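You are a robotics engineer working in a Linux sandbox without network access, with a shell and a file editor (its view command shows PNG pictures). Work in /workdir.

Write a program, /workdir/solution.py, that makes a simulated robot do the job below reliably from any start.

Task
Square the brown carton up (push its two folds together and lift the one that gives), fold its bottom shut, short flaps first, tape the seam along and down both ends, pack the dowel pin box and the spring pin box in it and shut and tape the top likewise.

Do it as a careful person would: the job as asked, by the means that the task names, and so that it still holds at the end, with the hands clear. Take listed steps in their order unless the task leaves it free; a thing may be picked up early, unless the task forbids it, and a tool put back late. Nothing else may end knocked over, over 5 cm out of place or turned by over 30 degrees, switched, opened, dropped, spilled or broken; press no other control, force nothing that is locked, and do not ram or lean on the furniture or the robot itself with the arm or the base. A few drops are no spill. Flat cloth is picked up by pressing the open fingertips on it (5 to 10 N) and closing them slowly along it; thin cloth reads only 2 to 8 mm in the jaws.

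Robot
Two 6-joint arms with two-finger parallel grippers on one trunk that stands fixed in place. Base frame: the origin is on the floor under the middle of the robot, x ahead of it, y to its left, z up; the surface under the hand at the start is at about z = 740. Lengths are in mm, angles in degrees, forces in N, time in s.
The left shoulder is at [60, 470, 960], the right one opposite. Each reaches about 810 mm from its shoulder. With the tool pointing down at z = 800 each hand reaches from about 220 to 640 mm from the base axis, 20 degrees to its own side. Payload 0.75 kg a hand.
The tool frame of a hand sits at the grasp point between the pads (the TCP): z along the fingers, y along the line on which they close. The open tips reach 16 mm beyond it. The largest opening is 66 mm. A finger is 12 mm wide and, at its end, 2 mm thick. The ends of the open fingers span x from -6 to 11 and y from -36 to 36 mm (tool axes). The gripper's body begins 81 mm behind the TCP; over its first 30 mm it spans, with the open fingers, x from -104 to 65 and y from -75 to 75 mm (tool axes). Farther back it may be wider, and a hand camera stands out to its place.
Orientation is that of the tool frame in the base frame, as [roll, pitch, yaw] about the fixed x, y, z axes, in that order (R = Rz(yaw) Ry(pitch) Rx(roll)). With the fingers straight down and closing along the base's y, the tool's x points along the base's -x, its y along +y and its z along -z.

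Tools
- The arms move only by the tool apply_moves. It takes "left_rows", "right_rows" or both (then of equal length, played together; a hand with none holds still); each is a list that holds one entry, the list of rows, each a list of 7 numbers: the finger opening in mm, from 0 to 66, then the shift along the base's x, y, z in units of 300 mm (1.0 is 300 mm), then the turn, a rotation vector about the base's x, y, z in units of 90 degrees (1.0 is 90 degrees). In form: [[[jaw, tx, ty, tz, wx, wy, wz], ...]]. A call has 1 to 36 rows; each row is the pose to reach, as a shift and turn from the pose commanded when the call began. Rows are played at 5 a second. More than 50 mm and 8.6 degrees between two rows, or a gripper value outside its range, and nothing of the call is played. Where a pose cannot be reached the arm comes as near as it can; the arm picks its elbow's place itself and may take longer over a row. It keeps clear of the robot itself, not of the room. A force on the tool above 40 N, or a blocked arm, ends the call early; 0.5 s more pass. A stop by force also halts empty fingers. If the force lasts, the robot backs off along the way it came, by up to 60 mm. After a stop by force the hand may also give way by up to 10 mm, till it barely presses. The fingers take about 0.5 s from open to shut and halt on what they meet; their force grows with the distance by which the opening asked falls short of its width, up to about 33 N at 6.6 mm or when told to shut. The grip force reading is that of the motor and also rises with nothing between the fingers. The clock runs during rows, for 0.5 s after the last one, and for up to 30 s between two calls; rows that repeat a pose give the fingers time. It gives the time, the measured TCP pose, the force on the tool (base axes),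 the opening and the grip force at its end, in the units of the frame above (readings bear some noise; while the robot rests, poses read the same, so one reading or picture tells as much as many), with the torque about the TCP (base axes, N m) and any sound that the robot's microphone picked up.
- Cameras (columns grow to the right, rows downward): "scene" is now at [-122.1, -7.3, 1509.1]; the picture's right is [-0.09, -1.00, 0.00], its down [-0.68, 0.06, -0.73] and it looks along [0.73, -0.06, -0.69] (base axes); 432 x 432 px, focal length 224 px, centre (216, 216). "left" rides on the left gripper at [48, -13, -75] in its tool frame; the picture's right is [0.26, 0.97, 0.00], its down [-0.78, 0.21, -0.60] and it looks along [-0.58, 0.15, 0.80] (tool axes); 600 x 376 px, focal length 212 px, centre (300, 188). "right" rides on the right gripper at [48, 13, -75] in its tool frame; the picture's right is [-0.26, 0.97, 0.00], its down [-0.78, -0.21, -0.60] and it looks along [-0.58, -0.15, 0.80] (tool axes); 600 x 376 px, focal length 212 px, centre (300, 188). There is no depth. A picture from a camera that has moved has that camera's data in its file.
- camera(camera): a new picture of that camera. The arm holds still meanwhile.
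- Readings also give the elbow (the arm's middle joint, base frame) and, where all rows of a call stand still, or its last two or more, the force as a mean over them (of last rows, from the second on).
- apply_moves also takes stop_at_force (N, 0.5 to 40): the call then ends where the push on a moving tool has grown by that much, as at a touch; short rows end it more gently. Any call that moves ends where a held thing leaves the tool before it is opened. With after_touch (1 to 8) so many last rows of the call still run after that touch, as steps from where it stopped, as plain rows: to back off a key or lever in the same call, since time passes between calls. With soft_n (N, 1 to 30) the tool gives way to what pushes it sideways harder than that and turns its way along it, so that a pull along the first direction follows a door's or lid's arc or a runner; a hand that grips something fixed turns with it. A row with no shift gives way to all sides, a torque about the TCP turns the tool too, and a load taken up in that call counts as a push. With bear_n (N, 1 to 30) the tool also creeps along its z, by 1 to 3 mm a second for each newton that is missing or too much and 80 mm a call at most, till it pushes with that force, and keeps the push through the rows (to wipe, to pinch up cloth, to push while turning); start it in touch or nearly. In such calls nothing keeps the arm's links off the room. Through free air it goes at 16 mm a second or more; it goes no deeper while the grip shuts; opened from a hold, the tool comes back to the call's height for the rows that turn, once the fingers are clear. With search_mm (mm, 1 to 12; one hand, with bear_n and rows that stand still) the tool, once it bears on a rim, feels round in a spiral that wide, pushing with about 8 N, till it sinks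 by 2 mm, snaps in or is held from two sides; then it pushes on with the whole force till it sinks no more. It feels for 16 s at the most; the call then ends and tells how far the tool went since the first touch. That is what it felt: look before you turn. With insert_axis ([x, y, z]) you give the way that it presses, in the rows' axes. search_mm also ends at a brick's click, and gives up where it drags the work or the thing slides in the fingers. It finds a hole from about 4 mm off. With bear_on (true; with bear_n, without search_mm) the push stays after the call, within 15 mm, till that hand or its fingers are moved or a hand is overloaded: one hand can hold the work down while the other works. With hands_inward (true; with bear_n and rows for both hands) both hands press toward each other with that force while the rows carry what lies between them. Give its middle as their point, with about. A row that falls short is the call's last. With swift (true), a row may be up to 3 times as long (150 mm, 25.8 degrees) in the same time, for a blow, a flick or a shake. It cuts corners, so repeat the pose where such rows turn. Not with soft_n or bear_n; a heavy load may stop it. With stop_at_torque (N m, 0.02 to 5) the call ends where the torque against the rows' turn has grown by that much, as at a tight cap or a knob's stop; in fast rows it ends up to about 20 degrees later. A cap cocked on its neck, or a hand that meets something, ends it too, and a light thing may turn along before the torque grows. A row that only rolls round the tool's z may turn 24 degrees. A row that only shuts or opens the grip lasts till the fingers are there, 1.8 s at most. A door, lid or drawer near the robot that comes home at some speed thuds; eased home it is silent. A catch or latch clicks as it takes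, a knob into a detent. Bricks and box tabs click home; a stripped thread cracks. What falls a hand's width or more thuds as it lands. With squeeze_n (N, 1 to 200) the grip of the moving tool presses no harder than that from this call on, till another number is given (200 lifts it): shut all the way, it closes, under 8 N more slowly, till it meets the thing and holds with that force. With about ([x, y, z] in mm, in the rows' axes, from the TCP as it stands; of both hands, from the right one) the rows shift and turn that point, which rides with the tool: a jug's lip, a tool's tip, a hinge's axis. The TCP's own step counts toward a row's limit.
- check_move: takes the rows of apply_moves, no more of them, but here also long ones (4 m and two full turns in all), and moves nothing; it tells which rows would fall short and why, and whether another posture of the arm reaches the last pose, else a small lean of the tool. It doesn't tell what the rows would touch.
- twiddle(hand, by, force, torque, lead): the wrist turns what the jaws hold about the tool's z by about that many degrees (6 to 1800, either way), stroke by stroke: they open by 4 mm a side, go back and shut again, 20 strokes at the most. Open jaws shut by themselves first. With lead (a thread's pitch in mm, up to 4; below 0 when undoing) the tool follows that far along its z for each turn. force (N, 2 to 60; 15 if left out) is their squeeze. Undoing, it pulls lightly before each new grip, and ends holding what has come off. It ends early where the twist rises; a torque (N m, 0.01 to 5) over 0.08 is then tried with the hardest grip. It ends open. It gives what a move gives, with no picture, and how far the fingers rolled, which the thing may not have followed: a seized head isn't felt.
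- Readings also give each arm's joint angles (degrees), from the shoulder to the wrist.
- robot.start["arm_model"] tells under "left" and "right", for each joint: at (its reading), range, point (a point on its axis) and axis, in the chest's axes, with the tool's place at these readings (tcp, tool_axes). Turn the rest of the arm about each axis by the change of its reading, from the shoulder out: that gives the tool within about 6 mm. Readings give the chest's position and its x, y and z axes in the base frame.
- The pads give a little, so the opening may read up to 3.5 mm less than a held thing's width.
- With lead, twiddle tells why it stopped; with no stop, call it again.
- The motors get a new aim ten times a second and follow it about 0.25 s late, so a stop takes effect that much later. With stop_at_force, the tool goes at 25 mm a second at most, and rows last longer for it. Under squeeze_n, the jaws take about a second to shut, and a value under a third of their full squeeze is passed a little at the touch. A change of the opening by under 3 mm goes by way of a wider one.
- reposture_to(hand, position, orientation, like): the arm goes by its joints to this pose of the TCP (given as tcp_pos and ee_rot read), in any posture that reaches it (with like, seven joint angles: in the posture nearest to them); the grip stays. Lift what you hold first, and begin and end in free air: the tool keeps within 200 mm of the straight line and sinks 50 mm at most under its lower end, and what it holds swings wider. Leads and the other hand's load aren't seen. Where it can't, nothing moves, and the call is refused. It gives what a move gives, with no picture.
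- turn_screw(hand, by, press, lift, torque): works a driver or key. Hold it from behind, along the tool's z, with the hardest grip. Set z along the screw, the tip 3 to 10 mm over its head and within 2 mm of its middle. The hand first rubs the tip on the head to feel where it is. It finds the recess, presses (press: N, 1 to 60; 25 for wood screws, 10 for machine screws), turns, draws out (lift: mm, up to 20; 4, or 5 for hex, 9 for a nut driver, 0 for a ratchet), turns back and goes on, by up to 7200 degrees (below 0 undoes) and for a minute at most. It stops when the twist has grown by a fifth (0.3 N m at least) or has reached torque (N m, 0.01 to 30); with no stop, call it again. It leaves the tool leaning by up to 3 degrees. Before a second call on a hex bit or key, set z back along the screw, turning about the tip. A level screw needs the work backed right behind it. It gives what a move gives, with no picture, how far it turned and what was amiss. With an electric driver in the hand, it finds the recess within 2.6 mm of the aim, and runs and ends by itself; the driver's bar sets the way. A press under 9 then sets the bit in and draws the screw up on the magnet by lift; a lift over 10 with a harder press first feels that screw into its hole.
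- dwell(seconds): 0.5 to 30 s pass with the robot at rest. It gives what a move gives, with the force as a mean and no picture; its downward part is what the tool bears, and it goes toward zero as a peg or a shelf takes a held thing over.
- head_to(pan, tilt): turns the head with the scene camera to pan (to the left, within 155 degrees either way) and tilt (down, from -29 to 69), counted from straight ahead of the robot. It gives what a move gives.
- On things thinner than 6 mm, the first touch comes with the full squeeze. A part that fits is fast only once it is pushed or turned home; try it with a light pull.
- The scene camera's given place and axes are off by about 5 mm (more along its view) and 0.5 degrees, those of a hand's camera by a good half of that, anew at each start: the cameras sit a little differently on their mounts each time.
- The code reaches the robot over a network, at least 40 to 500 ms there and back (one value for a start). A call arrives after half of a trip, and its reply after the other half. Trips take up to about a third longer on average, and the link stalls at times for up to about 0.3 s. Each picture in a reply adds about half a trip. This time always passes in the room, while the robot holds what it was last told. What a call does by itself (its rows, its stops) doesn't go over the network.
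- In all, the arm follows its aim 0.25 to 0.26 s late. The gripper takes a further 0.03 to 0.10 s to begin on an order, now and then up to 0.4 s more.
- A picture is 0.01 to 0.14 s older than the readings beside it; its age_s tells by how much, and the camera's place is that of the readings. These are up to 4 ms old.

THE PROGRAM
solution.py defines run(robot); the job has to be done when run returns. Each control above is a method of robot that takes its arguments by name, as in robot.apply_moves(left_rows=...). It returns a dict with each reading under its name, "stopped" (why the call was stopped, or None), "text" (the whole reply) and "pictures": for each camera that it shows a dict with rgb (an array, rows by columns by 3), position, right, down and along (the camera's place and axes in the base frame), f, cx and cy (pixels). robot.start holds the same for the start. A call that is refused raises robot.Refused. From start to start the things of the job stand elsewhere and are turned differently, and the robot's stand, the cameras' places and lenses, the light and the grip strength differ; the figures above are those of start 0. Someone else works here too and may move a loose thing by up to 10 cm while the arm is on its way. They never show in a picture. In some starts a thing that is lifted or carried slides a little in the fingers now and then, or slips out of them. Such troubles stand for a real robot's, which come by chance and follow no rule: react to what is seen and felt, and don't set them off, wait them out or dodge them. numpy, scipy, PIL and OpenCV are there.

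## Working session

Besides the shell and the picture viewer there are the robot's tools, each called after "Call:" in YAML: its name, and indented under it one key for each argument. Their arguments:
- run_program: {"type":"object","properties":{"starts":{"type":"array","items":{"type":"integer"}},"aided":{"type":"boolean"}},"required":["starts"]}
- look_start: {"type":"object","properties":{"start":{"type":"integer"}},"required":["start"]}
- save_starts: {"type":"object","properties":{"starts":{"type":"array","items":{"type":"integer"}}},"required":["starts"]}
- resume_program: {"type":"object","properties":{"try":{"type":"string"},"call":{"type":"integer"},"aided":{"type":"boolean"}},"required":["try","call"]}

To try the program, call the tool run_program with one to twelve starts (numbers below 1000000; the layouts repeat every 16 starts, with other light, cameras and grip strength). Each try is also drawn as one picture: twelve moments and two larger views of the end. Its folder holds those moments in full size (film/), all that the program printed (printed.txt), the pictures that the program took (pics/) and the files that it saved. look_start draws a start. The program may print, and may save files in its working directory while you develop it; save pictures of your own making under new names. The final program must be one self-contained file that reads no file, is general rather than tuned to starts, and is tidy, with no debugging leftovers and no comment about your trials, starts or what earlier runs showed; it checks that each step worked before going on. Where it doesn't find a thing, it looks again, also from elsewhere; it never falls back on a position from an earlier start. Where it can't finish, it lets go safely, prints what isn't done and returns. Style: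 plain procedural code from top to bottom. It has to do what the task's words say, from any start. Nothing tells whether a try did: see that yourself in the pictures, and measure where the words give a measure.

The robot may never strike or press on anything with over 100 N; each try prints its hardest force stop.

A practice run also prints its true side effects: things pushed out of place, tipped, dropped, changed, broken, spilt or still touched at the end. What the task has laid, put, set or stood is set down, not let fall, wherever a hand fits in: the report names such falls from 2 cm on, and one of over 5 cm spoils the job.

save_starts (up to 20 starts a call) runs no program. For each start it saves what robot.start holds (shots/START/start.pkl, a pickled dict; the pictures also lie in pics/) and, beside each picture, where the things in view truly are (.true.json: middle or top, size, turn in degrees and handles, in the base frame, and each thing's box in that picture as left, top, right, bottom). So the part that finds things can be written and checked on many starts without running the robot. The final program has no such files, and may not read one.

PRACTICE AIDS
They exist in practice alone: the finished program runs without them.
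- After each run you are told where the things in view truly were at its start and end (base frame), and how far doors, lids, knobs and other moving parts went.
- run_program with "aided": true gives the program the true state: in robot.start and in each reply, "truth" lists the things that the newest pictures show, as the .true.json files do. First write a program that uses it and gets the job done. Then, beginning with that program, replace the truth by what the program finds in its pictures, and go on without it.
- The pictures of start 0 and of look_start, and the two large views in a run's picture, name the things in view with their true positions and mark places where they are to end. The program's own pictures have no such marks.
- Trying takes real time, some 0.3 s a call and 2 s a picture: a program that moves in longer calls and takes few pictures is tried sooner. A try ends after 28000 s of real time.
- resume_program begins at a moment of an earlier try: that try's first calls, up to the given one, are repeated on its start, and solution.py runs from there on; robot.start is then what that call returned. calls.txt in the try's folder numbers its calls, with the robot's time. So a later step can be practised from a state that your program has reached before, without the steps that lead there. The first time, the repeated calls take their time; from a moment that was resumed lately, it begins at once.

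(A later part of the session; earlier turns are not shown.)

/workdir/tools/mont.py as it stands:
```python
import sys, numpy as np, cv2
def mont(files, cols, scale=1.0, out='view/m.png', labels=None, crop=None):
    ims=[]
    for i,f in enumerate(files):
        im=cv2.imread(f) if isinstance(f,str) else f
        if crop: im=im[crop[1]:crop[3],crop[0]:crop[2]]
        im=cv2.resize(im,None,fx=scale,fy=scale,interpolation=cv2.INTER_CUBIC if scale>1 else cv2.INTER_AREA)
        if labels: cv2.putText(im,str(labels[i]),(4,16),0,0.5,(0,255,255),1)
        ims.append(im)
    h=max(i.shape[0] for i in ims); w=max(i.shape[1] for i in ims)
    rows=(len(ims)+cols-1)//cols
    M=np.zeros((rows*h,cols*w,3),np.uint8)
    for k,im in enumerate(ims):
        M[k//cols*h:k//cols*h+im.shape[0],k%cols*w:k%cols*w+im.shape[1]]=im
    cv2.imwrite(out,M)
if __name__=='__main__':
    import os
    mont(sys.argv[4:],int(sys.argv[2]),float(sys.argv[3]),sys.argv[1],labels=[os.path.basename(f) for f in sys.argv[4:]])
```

View /workdir/view/scenes.png

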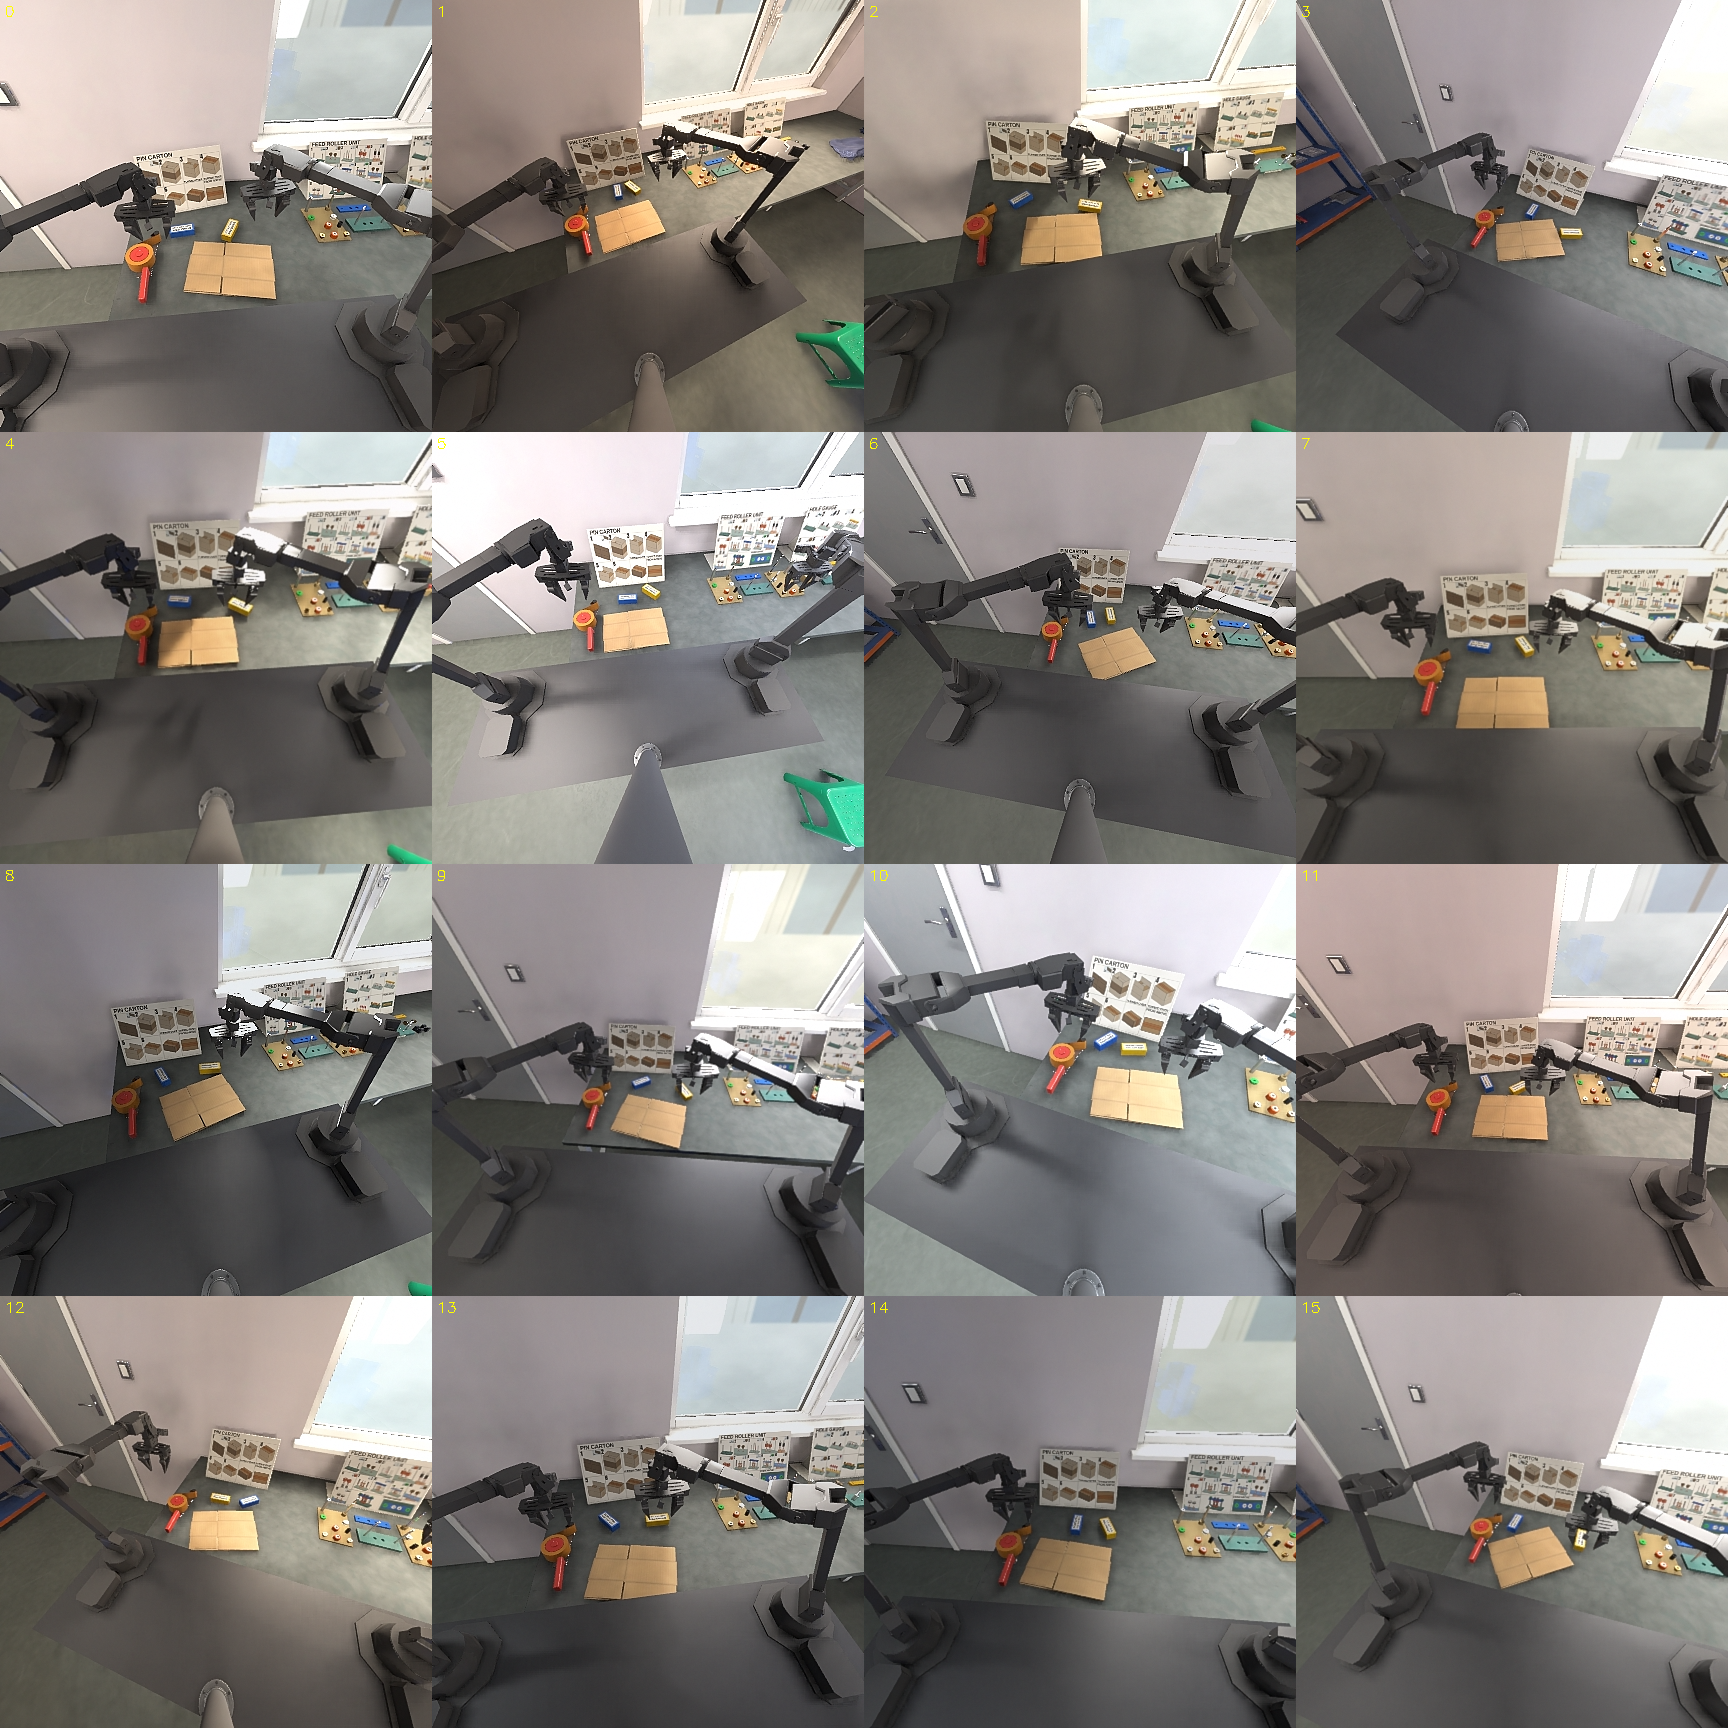

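```bash
cd /workdir; mkdir -p exp; cat > exp/lib0.py <<'E'
import numpy as np, cv2, pickle
from scipy.spatial.transform import Rotation as Rot
np.set_printoptions(precision=1, suppress=True, linewidth=200)
def unit(v):
    v=np.asarray(v,float); return v/np.linalg.norm(v)
def frame(z,y):
    z=unit(z); y=np.asarray(y,float); y=unit(y-z*(y@z)); return np.column_stack([np.cross(y,z),y,z])
def Rm(e): return Rot.from_euler('xyz',e,degrees=True).as_matrix()
def rot(ax,d): return Rot.from_rotvec(unit(ax)*np.radians(d)).as_matrix()
DOWN=frame([0,0,-1],[0,1,0])
class S: pass
def init(robot):
    S.robot=robot; S.last=robot.start
    S.cmd={h:(np.array(robot.start[h+'_tcp_pos'],float),Rm(robot.start[h+'_ee_rot'])) for h in('left','right')}
    S.jaw={'left':66,'right':66}
def meas(h): return np.array(S.last[h+'_tcp_pos'],float),Rm(S.last[h+'_ee_rot'])
def move(goals,step=40,astep=8,hold=0,**kw):
    n=1
    for h,(p,R,j) in goals.items():
        p0,R0=S.cmd[h]
        n=max(n,int(np.ceil(np.linalg.norm(np.array(p)-p0)/step)),int(np.ceil(np.degrees(Rot.from_matrix(R@R0.T).magnitude())/astep)))
    paths={}
    for h,(p,R,j) in goals.items():
        p0,R0=S.cmd[h]; rv=Rot.from_matrix(R@R0.T).as_rotvec()
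        paths[h]=[(p0+(np.array(p)-p0)*min(k,n)/n,Rot.from_rotvec(rv*min(k,n)/n).as_matrix()@R0,j) for k in range(1,n+1+hold)]
    for a in range(0,n+hold,36):
        args={}
        for h,P in paths.items():
            p0,R0=S.cmd[h]
            args[h+'_rows']=[[[float(j),*((p-p0)/300).tolist(),*(Rot.from_matrix(R@R0.T).as_rotvec()/(np.pi/2)).tolist()] for p,R,j in P[a:a+36]]]
            S.cmd[h]=P[a:a+36][-1][:2]
        S.last=S.robot.apply_moves(**args,**kw)
        if S.last['stopped']:
            print('STOP',S.last['text'])
            for h in paths: S.cmd[h]=meas(h)
            break
    return S.last
def lookpose(h,cam,target,down):
    s=1 if h=='left' else -1
    C=np.array([[0.26*s,0.97,0],[-0.78,0.21*s,-0.60],[-0.58,0.15*s,0.80]]).T
    U,_,V=np.linalg.svd(C); C=U@V
    W=frame(np.array(target,float)-cam,down)
    R=W@C.T
    return np.array(cam)-R@np.array([48,-13*s,-75]),R
E
cat > exp/e1.py <<'E'
def run(robot):
    init(robot)
    print([a for a in dir(robot) if not a.startswith('_')])
    r=robot.check_move(left_rows=[[[66,0,0,0,0,0,0],[66,2,0,0,0,0,0]]]); print(r['text'], r.keys())
    p,R=lookpose('right',[590,20,930],[760,20,860],[0,0,1])
    print(p,R)
    r=move({'right':(p,R,66),'left':([400,240,900],DOWN,66)}); print(r['text'],r.keys(),r['pictures'].keys())
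    r=robot.camera(camera='right'); print(r['text'],r.keys())
    r=robot.camera(camera='left')
    r=robot.head_to(pan=10,tilt=55); print(r['text'],r['pictures'].keys())
    for cam,tg in [([480,240,900],[480,240,770]),([420,240,900],[420,240,770]),([330,240,900],[330,240,770])]:
        p,R=lookpose('left',cam,tg,[1,0,0])
        r=move({'left':(p,R,66)}); print(p,r['left_tcp_pos'],r['left_ee_rot'])
        r=robot.camera(camera='left')
    print(r['truth'])
E
cat exp/lib0.py exp/e1.py > solution.py
```

```text
(no output)
```

Call:
run_program:
  starts: [0]
  aided: true

```text
start 0: the program ran to its end; ended at 9 s after 11 calls; force stops 0; side effects: none; picture: runs/003_start0/film.png
truly, at the start (base frame, mm): dowel pin box middle [597.0, 88.0, 757.0], turned 96.0 degrees; brown carton inside top [357.0, -32.0, 813.0], turned -101.0 degrees; spring pin box middle [580.0, -133.0, 757.0], turned 153.0 degrees; brown carton back wall middle [374.0, -177.0, 751.0], turned to 178.0 degrees (shut 90.0, open 0.0); brown carton back top flap middle [459.0, -194.0, 751.0], turned to 0.0 degrees (shut 90.0, open 0.0); brown carton back bottom flap middle [289.0, -161.0, 751.0], turned to 0.0 degrees (shut 90.0, open 0.0); red tape gun middle [415.0, 239.0, 769.0], turned 2.0 degrees; brown carton left bottom flap middle [326.0, 5.0, 748.0], turned to 0.0 degrees (shut 90.0, open 0.0); brown carton left wall middle [407.0, -10.0, 748.0], turned to 2.0 degrees (shut 90.0, open 0.0); brown carton front bottom flap middle [316.0, -24.0, 742.0], turned to 0.0 degrees (shut 90.0, open 0.0); brown carton front top flap middle [486.0, -56.0, 742.0], turned to 0.0 degrees (shut 90.0, open 0.0); brown carton left top flap middle [487.0, -26.0, 748.0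], turned to 0.0 degrees (shut 90.0, open 0.0)
truly, at the end (base frame, mm): brown carton middle [401.0, -40.0, 742.0], turned -101.0 degrees; dowel pin box middle [597.0, 88.0, 757.0], turned 96.0 degrees; brown carton inside top [357.0, -32.0, 813.0], turned -101.0 degrees; spring pin box middle [580.0, -133.0, 757.0], turned 153.0 degrees; red tape gun middle [415.0, 239.0, 769.0], turned 2.0 degrees; brown carton left top flap middle [487.0, -26.0, 748.0], turned to 0.0 degrees (shut 90.0, open 0.0); brown carton front top flap middle [486.0, -56.0, 742.0], turned to 0.0 degrees (shut 90.0, open 0.0); brown carton left bottom flap middle [326.0, 5.0, 748.0], turned to 0.0 degrees (shut 90.0, open 0.0); brown carton back top flap middle [459.0, -194.0, 751.0], turned to 0.0 degrees (shut 90.0, open 0.0); brown carton front bottom flap middle [316.0, -24.0, 742.0], turned to 0.0 degrees (shut 90.0, open 0.0); brown carton left wall middle [407.0, -10.0, 748.0], turned to 2.0 degrees (shut 90.0, open 0.0); brown carton back wall middle [374.0, -177.0, 751.0], turned to 178.0 degrees (shut 90.0, open 0.0); brown carton back bottom flap middle [289.0, -161.0, 751.0], turned to 0.0 degrees (shut 90.0, open 0.0); carton leaflet middle [843.0, 77.0, 873.0], turned -79.0 degrees
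truly, parts that move: brown carton back wall turns from 90 (shut) to 0 (open) degrees: 178 at the start, 178 to 178 on the way, 178 at the end; brown carton back top flap turns from 90 (shut) to 0 (open) degrees: 0 at the start, 0 to 0 on the way, 0 at the end; brown carton back bottom flap turns from 90 (shut) to 0 (open) degrees: 0 at the start, 0 to 0 on the way, 0 at the end; brown carton left bottom flap turns from 90 (shut) to 0 (open) degrees: 0 at the start, 0 to 0 on the way, 0 at the end; brown carton left wall turns from 90 (shut) to 0 (open) degrees: 2 at the start, 2 to 2 on the way, 2 at the end; brown carton front bottom flap turns from 90 (shut) to 0 (open) degrees: 0 at the start, 0 to 0 on the way, 0 at the end; brown carton front top flap turns from 90 (shut) to 0 (open) degrees: 0 at the start, 0 to 0 on the way, 0 at the end; brown carton left top flap turns from 90 (shut) to 0 (open) degrees: 0 at the start, 0 to 0 on the way, 0 at the end
0, 'tilt': 0, 'foot_top_z': [740.0, 743.0]}, {'name': 'dowel pin box', 'centre': [597.0, 88.0, 757.0], 'size': [110.0, 45.0, 34.0], 'yaw': 96.0, 'tilt': 0, 'foot_top_z': [740.0, 774.0]}, {'name': 'brown carton inside', 'top': [357.0, -32.0, 813.0], 'size': [188.0, 128.0], 'yaw': -101.0}, {'name': 'spring pin box', 'centre': [580.0, -133.0, 757.0], 'size': [110.0, 45.0, 34.0], 'yaw': 153.0, 'tilt': 0, 'foot_top_z': [740.0, 774.0]}, {'name': 'red tape gun', 'centre': [415.0, 239.0, 769.0], 'size': [307.0, 125.0, 58.0], 'yaw': 2.0, 'tilt': 0, 'foot_top_z': [740.0, 798.0], 'handles': [[322.0, 219.0, 769.0]]}, {'name': 'brown carton left top flap', 'centre': [487.0, -26.0, 748.0], 'handles': [[514.0, -31.0, 748.0]], 'moves': 'turns', 'axis': [0.19, 0.98, -0.03], 'pivot': [452.0, -19.0, 748.0], 'now': 0.0, 'shut_open':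 [90.0, 0.0]}, {'name': 'brown carton front top flap', 'centre': [486.0, -56.0, 742.0], 'handles': [[512.0, -62.0, 742.0]], 'moves': 'turns', 'axis': [-0.19, -0.98, 0.0], 'pivot': [451.0, -50.0, 742.0], 'now': 0.0, 'shut_open': [90.0, 0.0]}, {'name': 'brown carton left bottom flap', 'centre': [326.0, 5.0, 748.0], 'handles': [[295.0, -12.0, 749.0]], 'moves': 'turns', 'axis': [-0.19, -0.98, 0.03], 'pivot': [361.0, -2.0, 748.0], 'now': 0.0, 'shut_open': [90.0, 0.0]}, {'name': 'brown carton back top flap', 'centre': [459.0, -194.0, 751.0], 'handles': [[486.0, -199.0, 751.0]], 'moves': 'turns', 'axis': [0.19, 0.98, 0.0], 'pivot': [424.0, -187.0, 751.0], 'now': 0.0, 'shut_open': [90.0, 0.0]}, {'name': 'brown carton front bottom flap', 'centre': [316.0, -24.0, 742.0], 'handles': [[295.0, 13.0, 742.0]], 'moves': 'turns', 'axis': [0.19, 0.98, 0.0], 'pivot': [351.0, -30.0, 742.0], 'now': 0.0, 'shut_open': [90.0, 0.0]}, {'name': 'brown carton left wall', 'centre': [407.0, -10.0, 748.0], 'moves': 'turns', 'axis': [-0.98, 0.19, 0.0], 'pivot': [393.0, -79.0, 749.0], 'now': 2.0, 'shut_open': [90.0, 0.0]}, {'name': 'brown carton back wall', 'centre': [374.0, -177.0, 751.0], 'moves': 'turns', 'axis': [-0.98, 0.19, 0.0], 'pivot': [355.0, -276.0, 749.0], 'now': 178.0, 'shut_open': [90.0, 0.0]}, {'name': 'brown carton back bottom flap', 'centre': [289.0, -161.0, 751.0], 'handles': [[257.0, -188.0, 751.0]], 'moves': 'turns', 'axis': [-0.19, -0.98, 0.0], 'pivot': [325.0, -168.0, 751.0], 'now': 0.0, 'shut_open': [90.0, 0.0]}, {'name': 'carton leaflet', 'centre': [843.0, 77.0, 873.0], 'size': [420.0, 193.0, 265.0], 'yaw': -79.0, 'tilt': 0, 'foot_top_z': [740.0, 1005.0]}]
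```

```bash
cd /workdir/runs/003_start0; ls -R; cut -c1-600 printed.txt | head -80; cat calls.txt
```

```text
.:
calls.txt
film
film.png
pics
printed.txt
solution.py

./film:
00_0s.png
01_0s.png
02_0s.png
03_6s.png
04_6s.png
05_6s.png
06_6s.png
07_6s.png
08_6s.png
09_9s.png
10_9s.png
11_9s.png

./pics:
000_left.json
000_left.png
000_right.json
000_right.png
000_scene.json
000_scene.png
003_right.json
003_right.png
004_left.json
004_left.png
008_left.json
008_left.png
010_left.json
010_left.png
012_left.json
012_left.png
['Refused', 'start']
left hand would fall short: row 2 (row 2: the arm is stretched; short by 445.0 mm and 0.0 degrees; no clear posture reaches the last pose from here) dict_keys(['stopped', 'text', 'left hand would fall short', 'truth', 'pictures'])
[671.2  19.6 891.2] [[-0.8 -0.2  0.5]
 [-0.3  1.  -0. ]
 [-0.5 -0.1 -0.9]]
time_s: 2.4
left_tcp_pos: [372.1, 203.9, 949.2]
left_ee_rot: [179.3, -0.7, -180.0]
left_force: [7.4, -6.4, 2.4]
left_wrist_torque: [0.28, 0.21, 0.01]
left_opening: 66.2
left_grip_force: 0.0
left_joint angles: [40.5, 13.3, 0.0, 94.0, 0.0, 73.7, 40.4]
left_elbow: [154.7, 386.9, 1238.5]
right_tcp_pos: [535.0, -78.3, 957.5]
right_ee_rot: [-176.3, 16.5, -171.3]
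right_force: [-7.8, -8.9, -1.0]
right_wrist_torque: [0.26, -0.17, 0.07]
right_opening: 65.9
right_grip_force: 0.1
right_joint angles: [43.5, 58.2, 0.0, 16.1, -12.4, 94.1, 33.1]
right_elbow: [268.6, -271.2, 1066.1]
right hand out of reach, approached as far as the arm can: row 7 (row 7: the arm is stretched; short by 33.0 mm and 3.0 degrees)
left joints allow a turn about the tool's z of: [210.0, -130.0]
right joints allow a turn about the tool's z of: [140.0, -200.0]
chest position: [-0.1, -0.1, 960.1]
chest axes: [[1.0, 0.0, 0.0], [0.0, 1.0, 0.0], [0.0, 0.0, 1.0]]
head pan, tilt: [-4.9, 43.3] dict_keys(['stopped', 'text', 'time_s', 'left_tcp_pos', 'left_ee_rot', 'left_force', 'left_wrist_torque', 'left_opening', 'left_grip_force', 'left_joint angles', 'left_elbow', 'right_tcp_pos', 'right_ee_rot', 'right_force', 'right_wrist_torque', 'right_opening', 'right_grip_force', 'right_joint angles', 'right_elbow', 'right hand out of reach, approached as far as the arm can', "left joints allow a turn about the tool's z of", "right joints allow a turn about the tool's z of", 'chest position', 'chest axes', 'head pan, tilt', 'truth', 'pictures']) dict_keys([])
taken dict_keys(['stopped', 'text', 'taken', 'truth', 'pictures'])
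time_s: 4.2
left_tcp_pos: [372.0, 203.7, 948.7]
left_ee_rot: [179.5, -0.7, -180.0]
left_force: [7.3, -7.7, 2.4]
left_wrist_torque: [0.3, 0.22, 0.04]
left_opening: 66.2
left_grip_force: 0.1
left_joint angles: [40.5, 13.3, 0.0, 94.1, 0.1, 73.5, 40.4]
left_elbow: [154.7, 386.9, 1238.5]
right_tcp_pos: [535.5, -77.7, 959.0]
right_ee_rot: [-176.5, 16.7, -171.3]
right_force: [-7.1, -6.8, -1.5]
right_wrist_torque: [0.32, -0.23, 0.06]
right_opening: 65.9
right_grip_force: 0.1
right_joint angles: [43.5, 58.6, 0.0, 15.0, -12.4, 94.5, 33.0]
right_elbow: [268.7, -273.4, 1067.1]
chest position: [-0.1, -0.1, 960.1]
chest axes: [[1.0, 0.0, 0.0], [0.0, 1.0, 0.0], [0.0, 0.0, 1.0]]
head pan, tilt: [9.9, 55.0] dict_keys([])
[475.  240.4 810.1] [446.1, 204.7, 863.8] [-169.5, -35.1, 162.4]
[415.  240.4 810.1] [386.8, 206.8, 851.5] [-169.7, -37.1, 162.3]
[325.  240.4 810.1] [296.6, 206.7, 855.2] [-169.5, -36.7, 161.9]
[{'name': 'brown carton', 'centre': [401.0, -40.0, 742.0], 'size': [200.0, 101.0, 4.0], 'yaw': -101.0, 'tilt': 0, 'foot_top_z': [740.0, 743.0]}, {'name': 'dowel pin box', 'centre': [597.0, 88.0, 757.0], 'size': [110.0, 45.0, 34.0], 'yaw': 96.0, 'tilt': 0, 'foot_top_z': [740.0, 774.0]}, {'name': 'brown carton inside', 'top': [357.0, -32.0, 813.0], 'size': [188.0, 128.0], 'yaw': -101.0}, {'name': 'spring pin box', 'centre': [580.0, -133.0, 757.0], 'size': [110.0, 45.0, 34.0], 'yaw': 153.0, 'tilt': 0, 'foot_top_z': [740.0, 774.0]}, {'name': 'red tape gun', 'centre': [415.0, 239.0, 769.0], 'size':
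1 0.2 s check_move
2 2.4 s apply_moves
3 2.5 s camera
4 2.8 s camera
5 4.2 s head_to
6 5.8 s apply_moves
7 6.0 s camera
8 7.1 s apply_moves
9 7.3 s camera
10 8.6 s apply_moves
11 8.8 s camera
```

View /workdir/runs/003_start0/film.png

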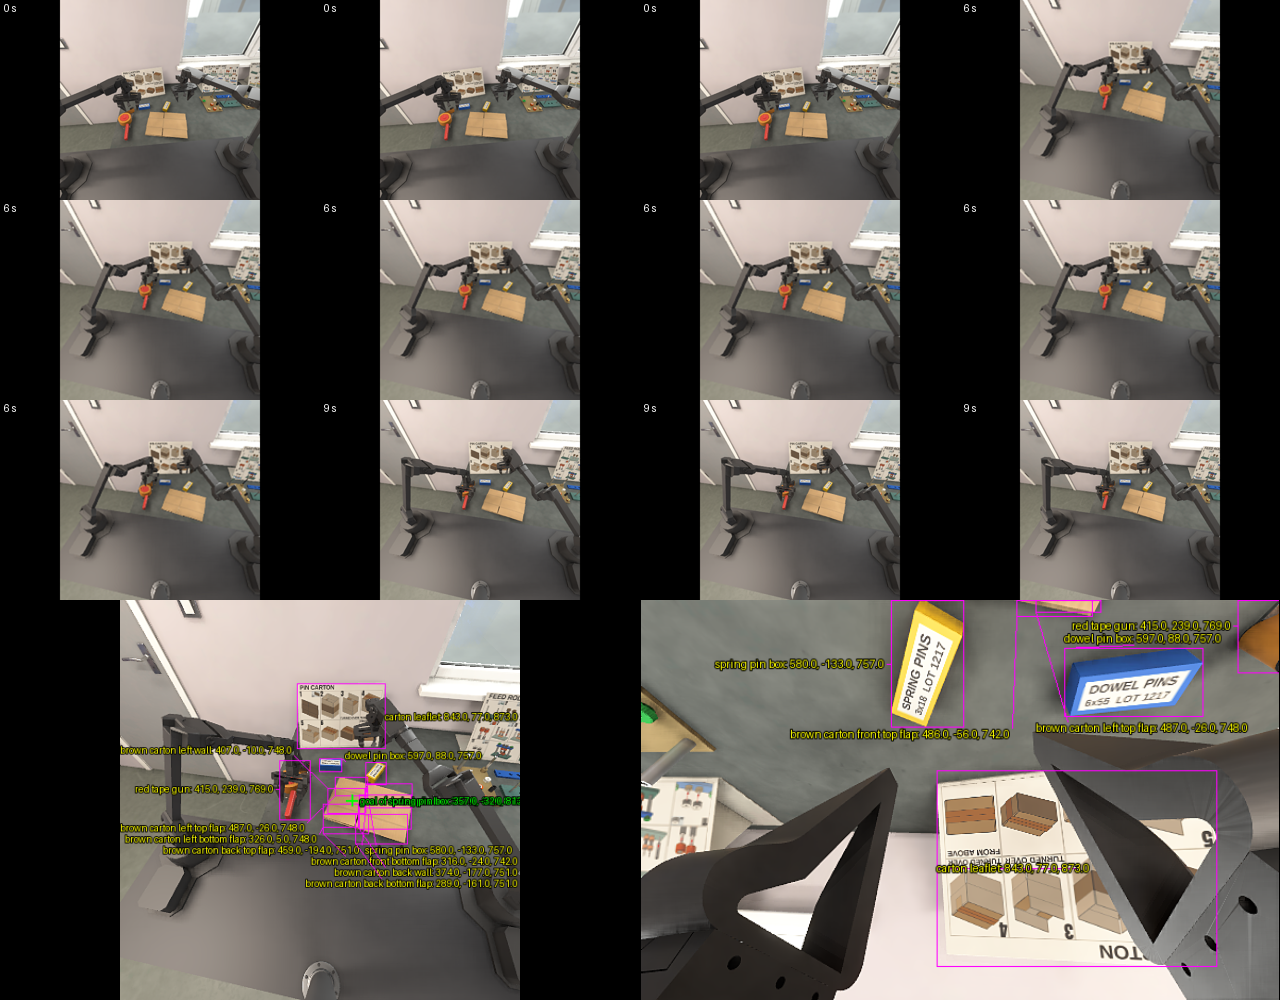

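```bash
cd /workdir; python3 tools/mont.py view/m.png 2 1.5 runs/003_start0/pics/0{04,08,10,12}_left.png
```

```text
(no output)
```

View /workdir/view/m.png

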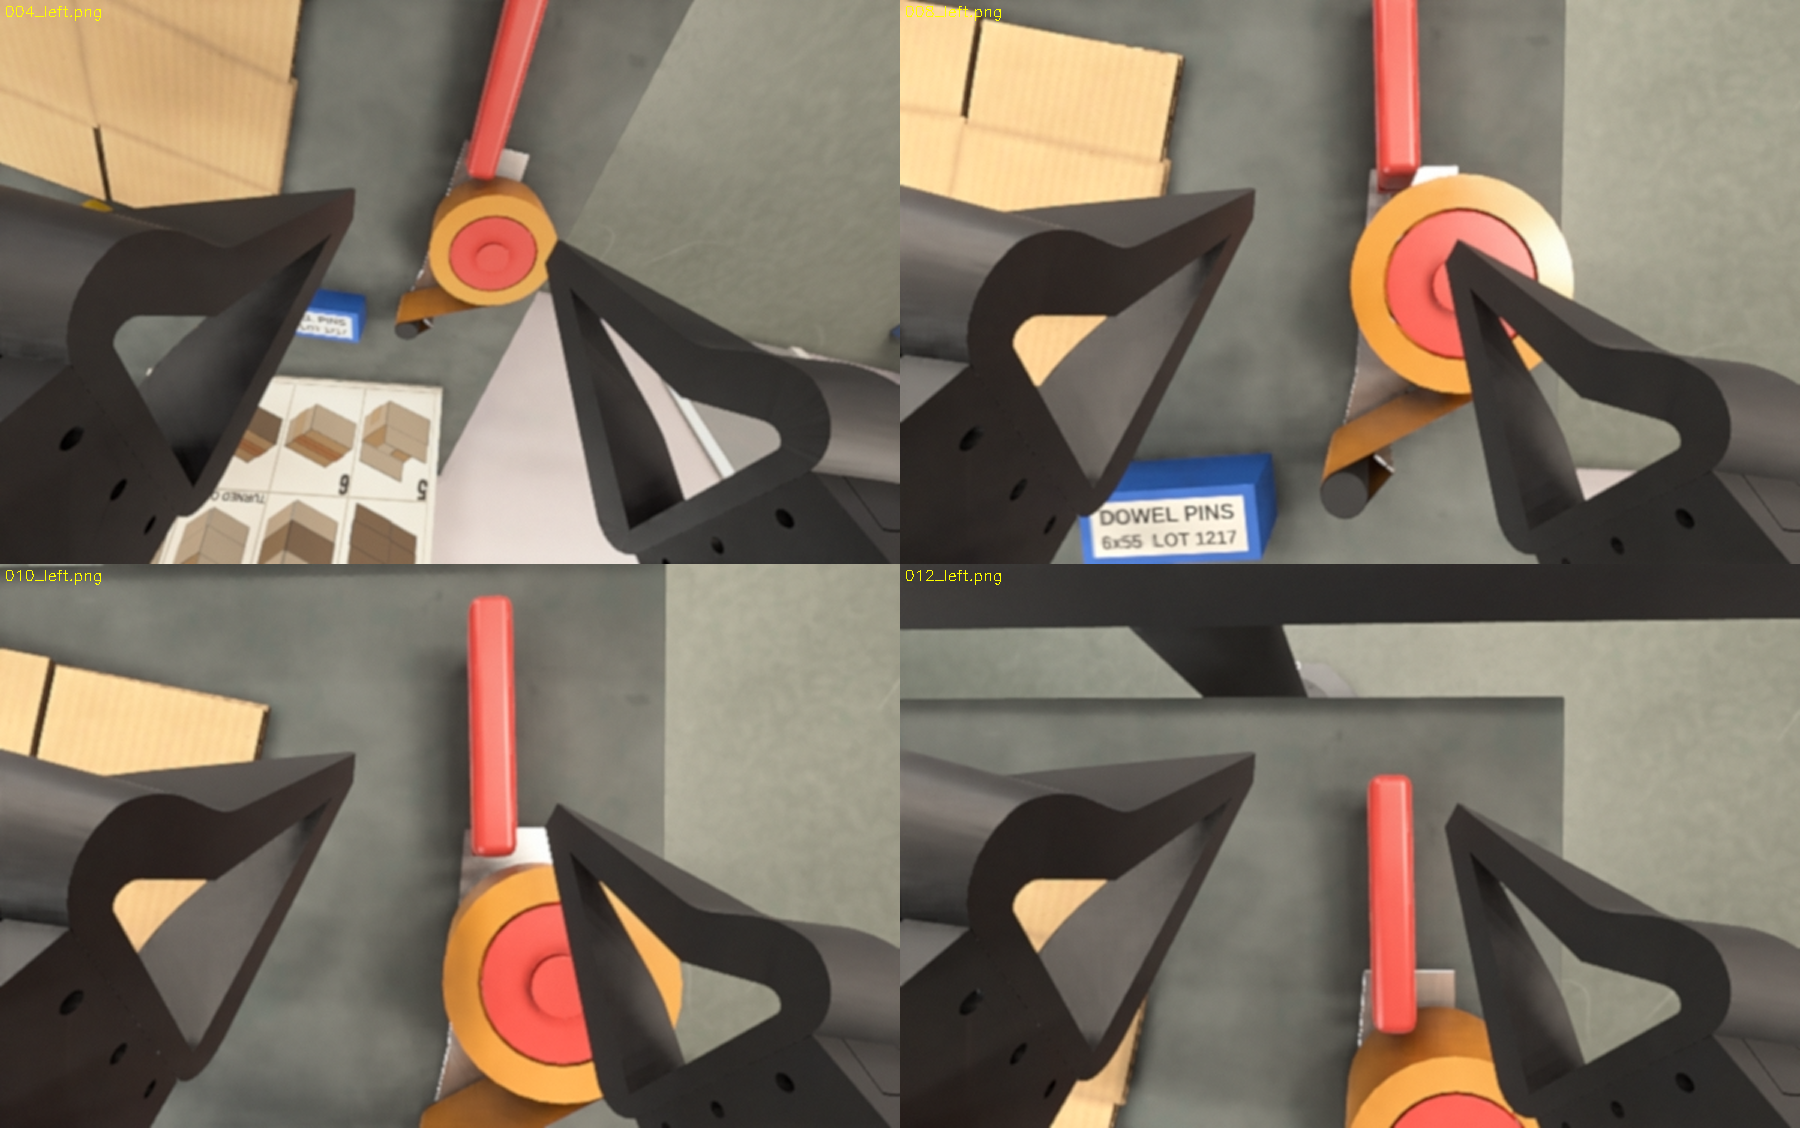

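```bash
cd /workdir; cat > exp/kin.py <<'E'
SIDE={'left':1,'right':-1}
LIM=np.array([[-175,175],[-104,70],[2,178],[-175,175],[-105,126],[-175,175]],float)
def Rx(d): return rot([1,0,0],d)
def Ry(d): return rot([0,1,0],d)
def Rz(d): return rot([0,0,1],d)
TOOL=np.array([[0,0,1],[0,1,0],[-1,0,0]],float)
def fk(h,q,full=False):
    s=SIDE[h]
    sh=np.array([60,470*s,960.])
    R1=Rz(-s*q[0])@Ry(q[1])
    el=sh+R1@[60,0,300]
    R2=R1@Ry(q[2]-90)
    wr=el+R2@[300,0,0]
    R3=R2@Rx(-s*q[3])@Ry(q[4])@Rx(-s*q[5])
    p=wr+R3@[200,0,0]
    return (p,R3@TOOL,el,wr) if full else (p,R3@TOOL)
def ik(h,p,R,flip=False):
    s=SIDE[h]
    w=np.asarray(p,float)-200*R[:,2]-[60,470*s,960]
    yaw=np.degrees(np.arctan2(w[1],w[0])); r=np.hypot(w[0],w[1]); d=np.linalg.norm(w)
    a=np.hypot(60,300)
    c1=(a*a+d*d-300**2)/(2*a*d); c2=(a*a+300**2-d*d)/(2*a*300)
    if abs(c1)>1 or abs(c2)>1: return None
    up=np.degrees(np.arctan2(r,w[2])-np.arccos(c1))
    off=np.degrees(np.arctan2(60,300))
    q1=up-off; q2=180-np.degrees(np.arccos(c2))+off
    M=(Rz(yaw)@Ry(q1+q2-90)).T@R@TOOL.T
    b=np.degrees(np.arccos(np.clip(M[0,0],-1,1)))
    A=np.degrees(np.arctan2(M[1,0],-M[2,0])); C=np.degrees(np.arctan2(M[0,1],M[0,2]))
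    if flip: b=-b; A=(A+360)%360-180; C=(C+360)%360-180
    return np.array([-s*yaw,q1,q2,-s*A,b,-s*C])
def margin(h,p,R,flip=False):
    q=ik(h,p,R,flip)
    if q is None: return -99
    m=np.minimum(q-LIM[:,0],LIM[:,1]-q); m[2]=min(m[2],q[2]-18)
    return m.min()
E
cat exp/lib0.py exp/kin.py > /tmp/k.py; python3 -c "
exec(open('/tmp/k.py').read())
for h,q in [('left',[51.2, 13.3, 76.7, 0.0, 90.7, 51.1]),('right',[41.4, 10.2, 79.7, -0.1, 90.7, 41.2]),('right',[43.5, 58.2, 16.1, -12.4, 94.1, 33.1])]:
    p,R=fk(h,q); print(p,Rot.from_matrix(R).as_euler('xyz',degrees=True), ik(h,p,R))
print(ik('left',[446.1, 204.7, 863.8],Rm([-169.5, -35.1, 162.4])))
for cam,tg,dn in [([560,150,1000],[843,77,873],[0,0,1]),([600,150,960],[843,77,873],[0,0,1]),([600,200,960],[843,120,780],[0,0,1]),([600,200,960],[843,120,960],[0,0,1])]:
    p,R=lookpose('left',cam,tg,dn); print(p,R[:,2],ik('left',p,R))
"

```

```text
[ 326.3  138.8 1038.2] [179.5  -0.4 179.9] [51.2 13.3 76.7 -0.  90.7 51.1]
[ 367.8 -199.1 1045.2] [-179.5   -0.4 -179.8] [41.4 10.2 79.7 -0.1 90.7 41.2]
[535.1 -78.2 956.8] [-176.3   16.4 -171.2] [ 43.5  58.2  16.1 -12.4  94.1  33.1]
[ 27.7  53.7  48.8  17.2 109.8  14.6]
[638.  130.3 959.6] [ 0.5 -0.1 -0.9] [33.2 54.8 25.7 -9.8 71.3  4.7]
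[680.  126.4 926.2] [ 0.5 -0.2 -0.8] None
[667.2 178.3 904.2] [ 0.3 -0.1 -1. ] None
[685.5 172.3 955. ] [ 0.8 -0.2 -0.6] [ 27.7  41.2  62.6 -18.9  24.5   8. ]
```

```bash
cd /workdir; cat >> exp/kin.py <<'E'
def look2(h,cam,target,down,up=28):
    p,R=lookpose(h,cam,target,down)
    s=SIDE[h]; right=R@unit([0.26*s,0.97,0])
    Q=rot(right,-up)
    R=Q@R
    return np.array(cam)-R@np.array([48,-13*s,-75]),R
E
cat > exp/e1.py <<'E'
VIEWS=[([590,150,1000],[843,77,873],[0,0,1],22),
([620,150,1020],[843,77,930],[0,0,1],25),
([560,220,920],[545,210,770],[1,0,0],25),
([545,205,880],[545,210,770],[1,0,0],20),
([520,110,850],[540,210,770],[0,1,0],25),
([430,120,850],[440,220,770],[0,1,0],25),
([530,330,870],[540,210,770],[0,-1,0],25),
([200,230,900],[330,220,770],[1,0,0],25),
]
def run(robot):
    init(robot)
    for cam,tg,dn,up in VIEWS:
        p,R=look2('left',cam,tg,dn,up)
        if margin('left',p,R)<0: print('skip',cam); continue
        p0,R0=S.cmd['left']
        move({'left':([450,230,960],R0,66)})
        move({'left':([450,230,960],R,66)})
        r=move({'left':(p,R,66)}); print(p,r['left_tcp_pos'],r['left_ee_rot'])
        r=robot.camera(camera='left')
E
cat exp/lib0.py exp/kin.py exp/e1.py > solution.py; python3 -c "
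exec(open('solution.py').read())
for cam,tg,dn,up in VIEWS:
    p,R=look2('left',cam,tg,dn,up); print(p,R[:,2],ik('left',p,R))
"
```

```text
[675.9 125.6 989.2] [ 0.7 -0.2 -0.6] [ 32.8  46.4  44.4 -19.1  42.5  10.4]
[ 705.6  122.3 1021.3] [ 0.8 -0.3 -0.5] [ 31.4  50.5  34.8 -17.9  39.5   6.2]
[585.  214.6 833.7] [-0.3 -0.1 -1. ] None
[571.1 209.3 794. ] [-0.3  0.  -1. ] None
[526.3 195.7 823.4] [ 0.2  0.6 -0.8] [ 43.   62.8  40.5 -36.1  96.2 125.3]
[432.9 206.  823.8] [ 0.1  0.6 -0.8] [ 47.8  47.7  70.1 -29.7  90.1 132.9]
[533.1 244.5 842.2] [ 0.1 -0.6 -0.8] [  12.5   35.3   89.7   48.7   51.5 -124.7]
[282.7 227.6 864.6] [ 0.5 -0.1 -0.8] [ 63.8   0.3 139.2 -55.8  34.2  95.9]
```

```bash
cd /workdir; python3 - <<'E'
s=open('exp/e1.py').read()
s=s.replace("([560,220,920],[545,210,770],[1,0,0],25),\n([545,205,880],[545,210,770],[1,0,0],20),","([550,230,900],[545,210,770],[-1,0,0],15),\n([560,215,880],[550,210,770],[-1,0,0],12),")
s=s.replace("[-1,0,0],15","[0.5,-1,0],0").replace("[-1,0,0],12","[0.5,-1,0],-5")
open('exp/e1.py','w').write(s)
E
cat exp/lib0.py exp/kin.py exp/e1.py > solution.py; python3 -c "
exec(open('solution.py').read())
for cam,tg,dn,up in VIEWS:
    p,R=look2('left',cam,tg,dn,up); print(p,R[:,2],ik('left',p,R))
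for dn in [[0,1,0],[0,-1,0],[-1,-1,0],[-1,1,0],[-1,0,0]]:
    p,R=look2('left',[560,215,900],[550,210,770],dn,20); print(dn,p,R[:,2],ik('left',p,R))
"
```

```text
[675.9 125.6 989.2] [ 0.7 -0.2 -0.6] [ 32.8  46.4  44.4 -19.1  42.5  10.4]
[ 705.6  122.3 1021.3] [ 0.8 -0.3 -0.5] [ 31.4  50.5  34.8 -17.9  39.5   6.2]
[544.7 220.9 810.6] [-0.3  0.4 -0.9] None
[546.6 222.6 791.3] [-0.4  0.6 -0.7] None
[526.3 195.7 823.4] [ 0.2  0.6 -0.8] [ 43.   62.8  40.5 -36.1  96.2 125.3]
[432.9 206.  823.8] [ 0.1  0.6 -0.8] [ 47.8  47.7  70.1 -29.7  90.1 132.9]
[533.1 244.5 842.2] [ 0.1 -0.6 -0.8] [  12.5   35.3   89.7   48.7   51.5 -124.7]
[282.7 227.6 864.6] [ 0.5 -0.1 -0.8] [ 63.8   0.3 139.2 -55.8  34.2  95.9]
[0, 1, 0] [553.  237.7 813.2] [-0.1 -0.3 -0.9] [18.2 46.8 66.7 21.2 66.2 85.4]
[0, -1, 0] [553.8 185.7 815.2] [-0.1  0.3 -1. ] None
[-1, -1, 0] [535.3 193.1 816.3] [ 0.1  0.2 -1. ] [  34.6   48.3   61.8  -12.9   69.6 -111.1]
[-1, 1, 0] [534.8 229.9 814.9] [ 0.1 -0.2 -1. ] [ 23.1  37.6  83.2  13.5  47.5 135.6]
[-1, 0, 0] [527.4 211.4 816.2] [ 0.2 -0.  -1. ] [  30.5   38.    81.5   -5.6   48.8 -161. ]
```

```bash
cd /workdir; python3 - <<'E'
s=open('exp/e1.py').read()
s=s.replace("([550,230,900],[545,210,770],[0.5,-1,0],0),\n([560,215,880],[550,210,770],[0.5,-1,0],-5),","([560,215,915],[550,210,770],[-1,1,0],20),\n([600,215,900],[550,210,770],[-1,0.7,0],20),")
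open('exp/e1.py','w').write(s)
E
cat exp/lib0.py exp/kin.py exp/e1.py > solution.py
```

```text
(no output)
```

Call:
run_program:
  starts: [0]

```text
start 0: the program ran to its end; ended at 45 s after 32 calls; force stops 0; side effects: none; picture: runs/004_start0/film.png
truly, at the start (base frame, mm): dowel pin box middle [597.0, 88.0, 757.0], turned 96.0 degrees; brown carton inside top [357.0, -32.0, 813.0], turned -101.0 degrees; spring pin box middle [580.0, -133.0, 757.0], turned 153.0 degrees; brown carton back wall middle [374.0, -177.0, 751.0], turned to 178.0 degrees (shut 90.0, open 0.0); brown carton back top flap middle [459.0, -194.0, 751.0], turned to 0.0 degrees (shut 90.0, open 0.0); brown carton back bottom flap middle [289.0, -161.0, 751.0], turned to 0.0 degrees (shut 90.0, open 0.0); red tape gun middle [415.0, 239.0, 769.0], turned 2.0 degrees; brown carton left bottom flap middle [326.0, 5.0, 748.0], turned to 0.0 degrees (shut 90.0, open 0.0); brown carton left wall middle [407.0, -10.0, 748.0], turned to 2.0 degrees (shut 90.0, open 0.0); brown carton front bottom flap middle [316.0, -24.0, 742.0], turned to 0.0 degrees (shut 90.0, open 0.0); brown carton front top flap middle [486.0, -56.0, 742.0], turned to 0.0 degrees (shut 90.0, open 0.0); brown carton left top flap middle [487.0, -26.0, 748.0], turned to 0.0 degrees (shut 90.0, open 0.0)
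truly, at the end (base frame, mm): dowel pin box middle [597.0, 88.0, 757.0], turned 96.0 degrees; brown carton inside top [357.0, -32.0, 813.0], turned -101.0 degrees; spring pin box middle [580.0, -133.0, 757.0], turned 153.0 degrees; red tape gun middle [415.0, 239.0, 769.0], turned 2.0 degrees; brown carton left bottom flap middle [326.0, 5.0, 748.0], turned to 0.0 degrees (shut 90.0, open 0.0); brown carton front bottom flap middle [316.0, -24.0, 742.0], turned to 0.0 degrees (shut 90.0, open 0.0); brown carton back wall middle [374.0, -177.0, 751.0], turned to 178.0 degrees (shut 90.0, open 0.0); brown carton back bottom flap middle [289.0, -161.0, 751.0], turned to 0.0 degrees (shut 90.0, open 0.0); brown carton back top flap middle [459.0, -194.0, 751.0], turned to 0.0 degrees (shut 90.0, open 0.0); brown carton left wall middle [407.0, -10.0, 748.0], turned to 2.0 degrees (shut 90.0, open 0.0); brown carton front top flap middle [486.0, -56.0, 742.0], turned to 0.0 degrees (shut 90.0, open 0.0); brown carton left top flap middle [487.0, -26.0, 748.0], turned to 0.0 degrees (shut 90.0, open 0.0)
truly, parts that move: brown carton back wall turns from 90 (shut) to 0 (open) degrees: 178 at the start, 178 to 178 on the way, 178 at the end; brown carton back top flap turns from 90 (shut) to 0 (open) degrees: 0 at the start, 0 to 0 on the way, 0 at the end; brown carton back bottom flap turns from 90 (shut) to 0 (open) degrees: 0 at the start, 0 to 0 on the way, 0 at the end; brown carton left bottom flap turns from 90 (shut) to 0 (open) degrees: 0 at the start, 0 to 0 on the way, 0 at the end; brown carton left wall turns from 90 (shut) to 0 (open) degrees: 2 at the start, 2 to 2 on the way, 2 at the end; brown carton front bottom flap turns from 90 (shut) to 0 (open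) degrees: 0 at the start, 0 to 0 on the way, 0 at the end; brown carton front top flap turns from 90 (shut) to 0 (open) degrees: 0 at the start, 0 to 0 on the way, 0 at the end; brown carton left top flap turns from 90 (shut) to 0 (open) degrees: 0 at the start, 0 to 0 on the way, 0 at the end
[675.9 125.6 989.2] [674.4, 125.6, 985.0] [163.8, 46.8, 141.1]
[ 705.6  122.3 1021.3] [705.1, 121.6, 1018.9] [158.7, 53.8, 135.3]
[535.4 230.2 829.8] [528.6, 232.0, 832.1] [-180.0, -13.9, -59.5]
[549.4 227.4 826.7] [542.5, 230.5, 828.9] [166.8, -2.3, -49.6]
[526.3 195.7 823.4] [519.4, 199.4, 825.2] [-174.7, 41.7, -98.4]
[432.9 206.  823.8] [431.8, 205.0, 829.3] [177.1, 40.6, -104.0]
[533.1 244.5 842.2] [496.2, 243.9, 876.7] [176.3, 37.4, -64.2]
[282.7 227.6 864.6] [259.1, 228.3, 888.5] [177.3, 37.5, -62.4]
```

```bash
cd /workdir; ls runs/004_start0/pics/*left.png; python3 - <<'E'
import sys,glob; sys.path.insert(0,'tools')
from mont import mont
import cv2
f=sorted(glob.glob('runs/004_start0/pics/*left.png'))[1:]
mont([cv2.imread(x)[::-1,::-1].copy() for x in f[:2]],1,2.5,'view/a.png',crop=(100,130,500,376))
mont(f[2:6],2,2.2,'view/b.png',crop=(120,0,480,260))
E
```

```text
runs/004_start0/pics/000_left.png
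runs/004_start0/pics/005_left.png
runs/004_start0/pics/010_left.png
runs/004_start0/pics/015_left.png
runs/004_start0/pics/020_left.png
runs/004_start0/pics/025_left.png
runs/004_start0/pics/029_left.png
runs/004_start0/pics/034_left.png
runs/004_start0/pics/039_left.png
```

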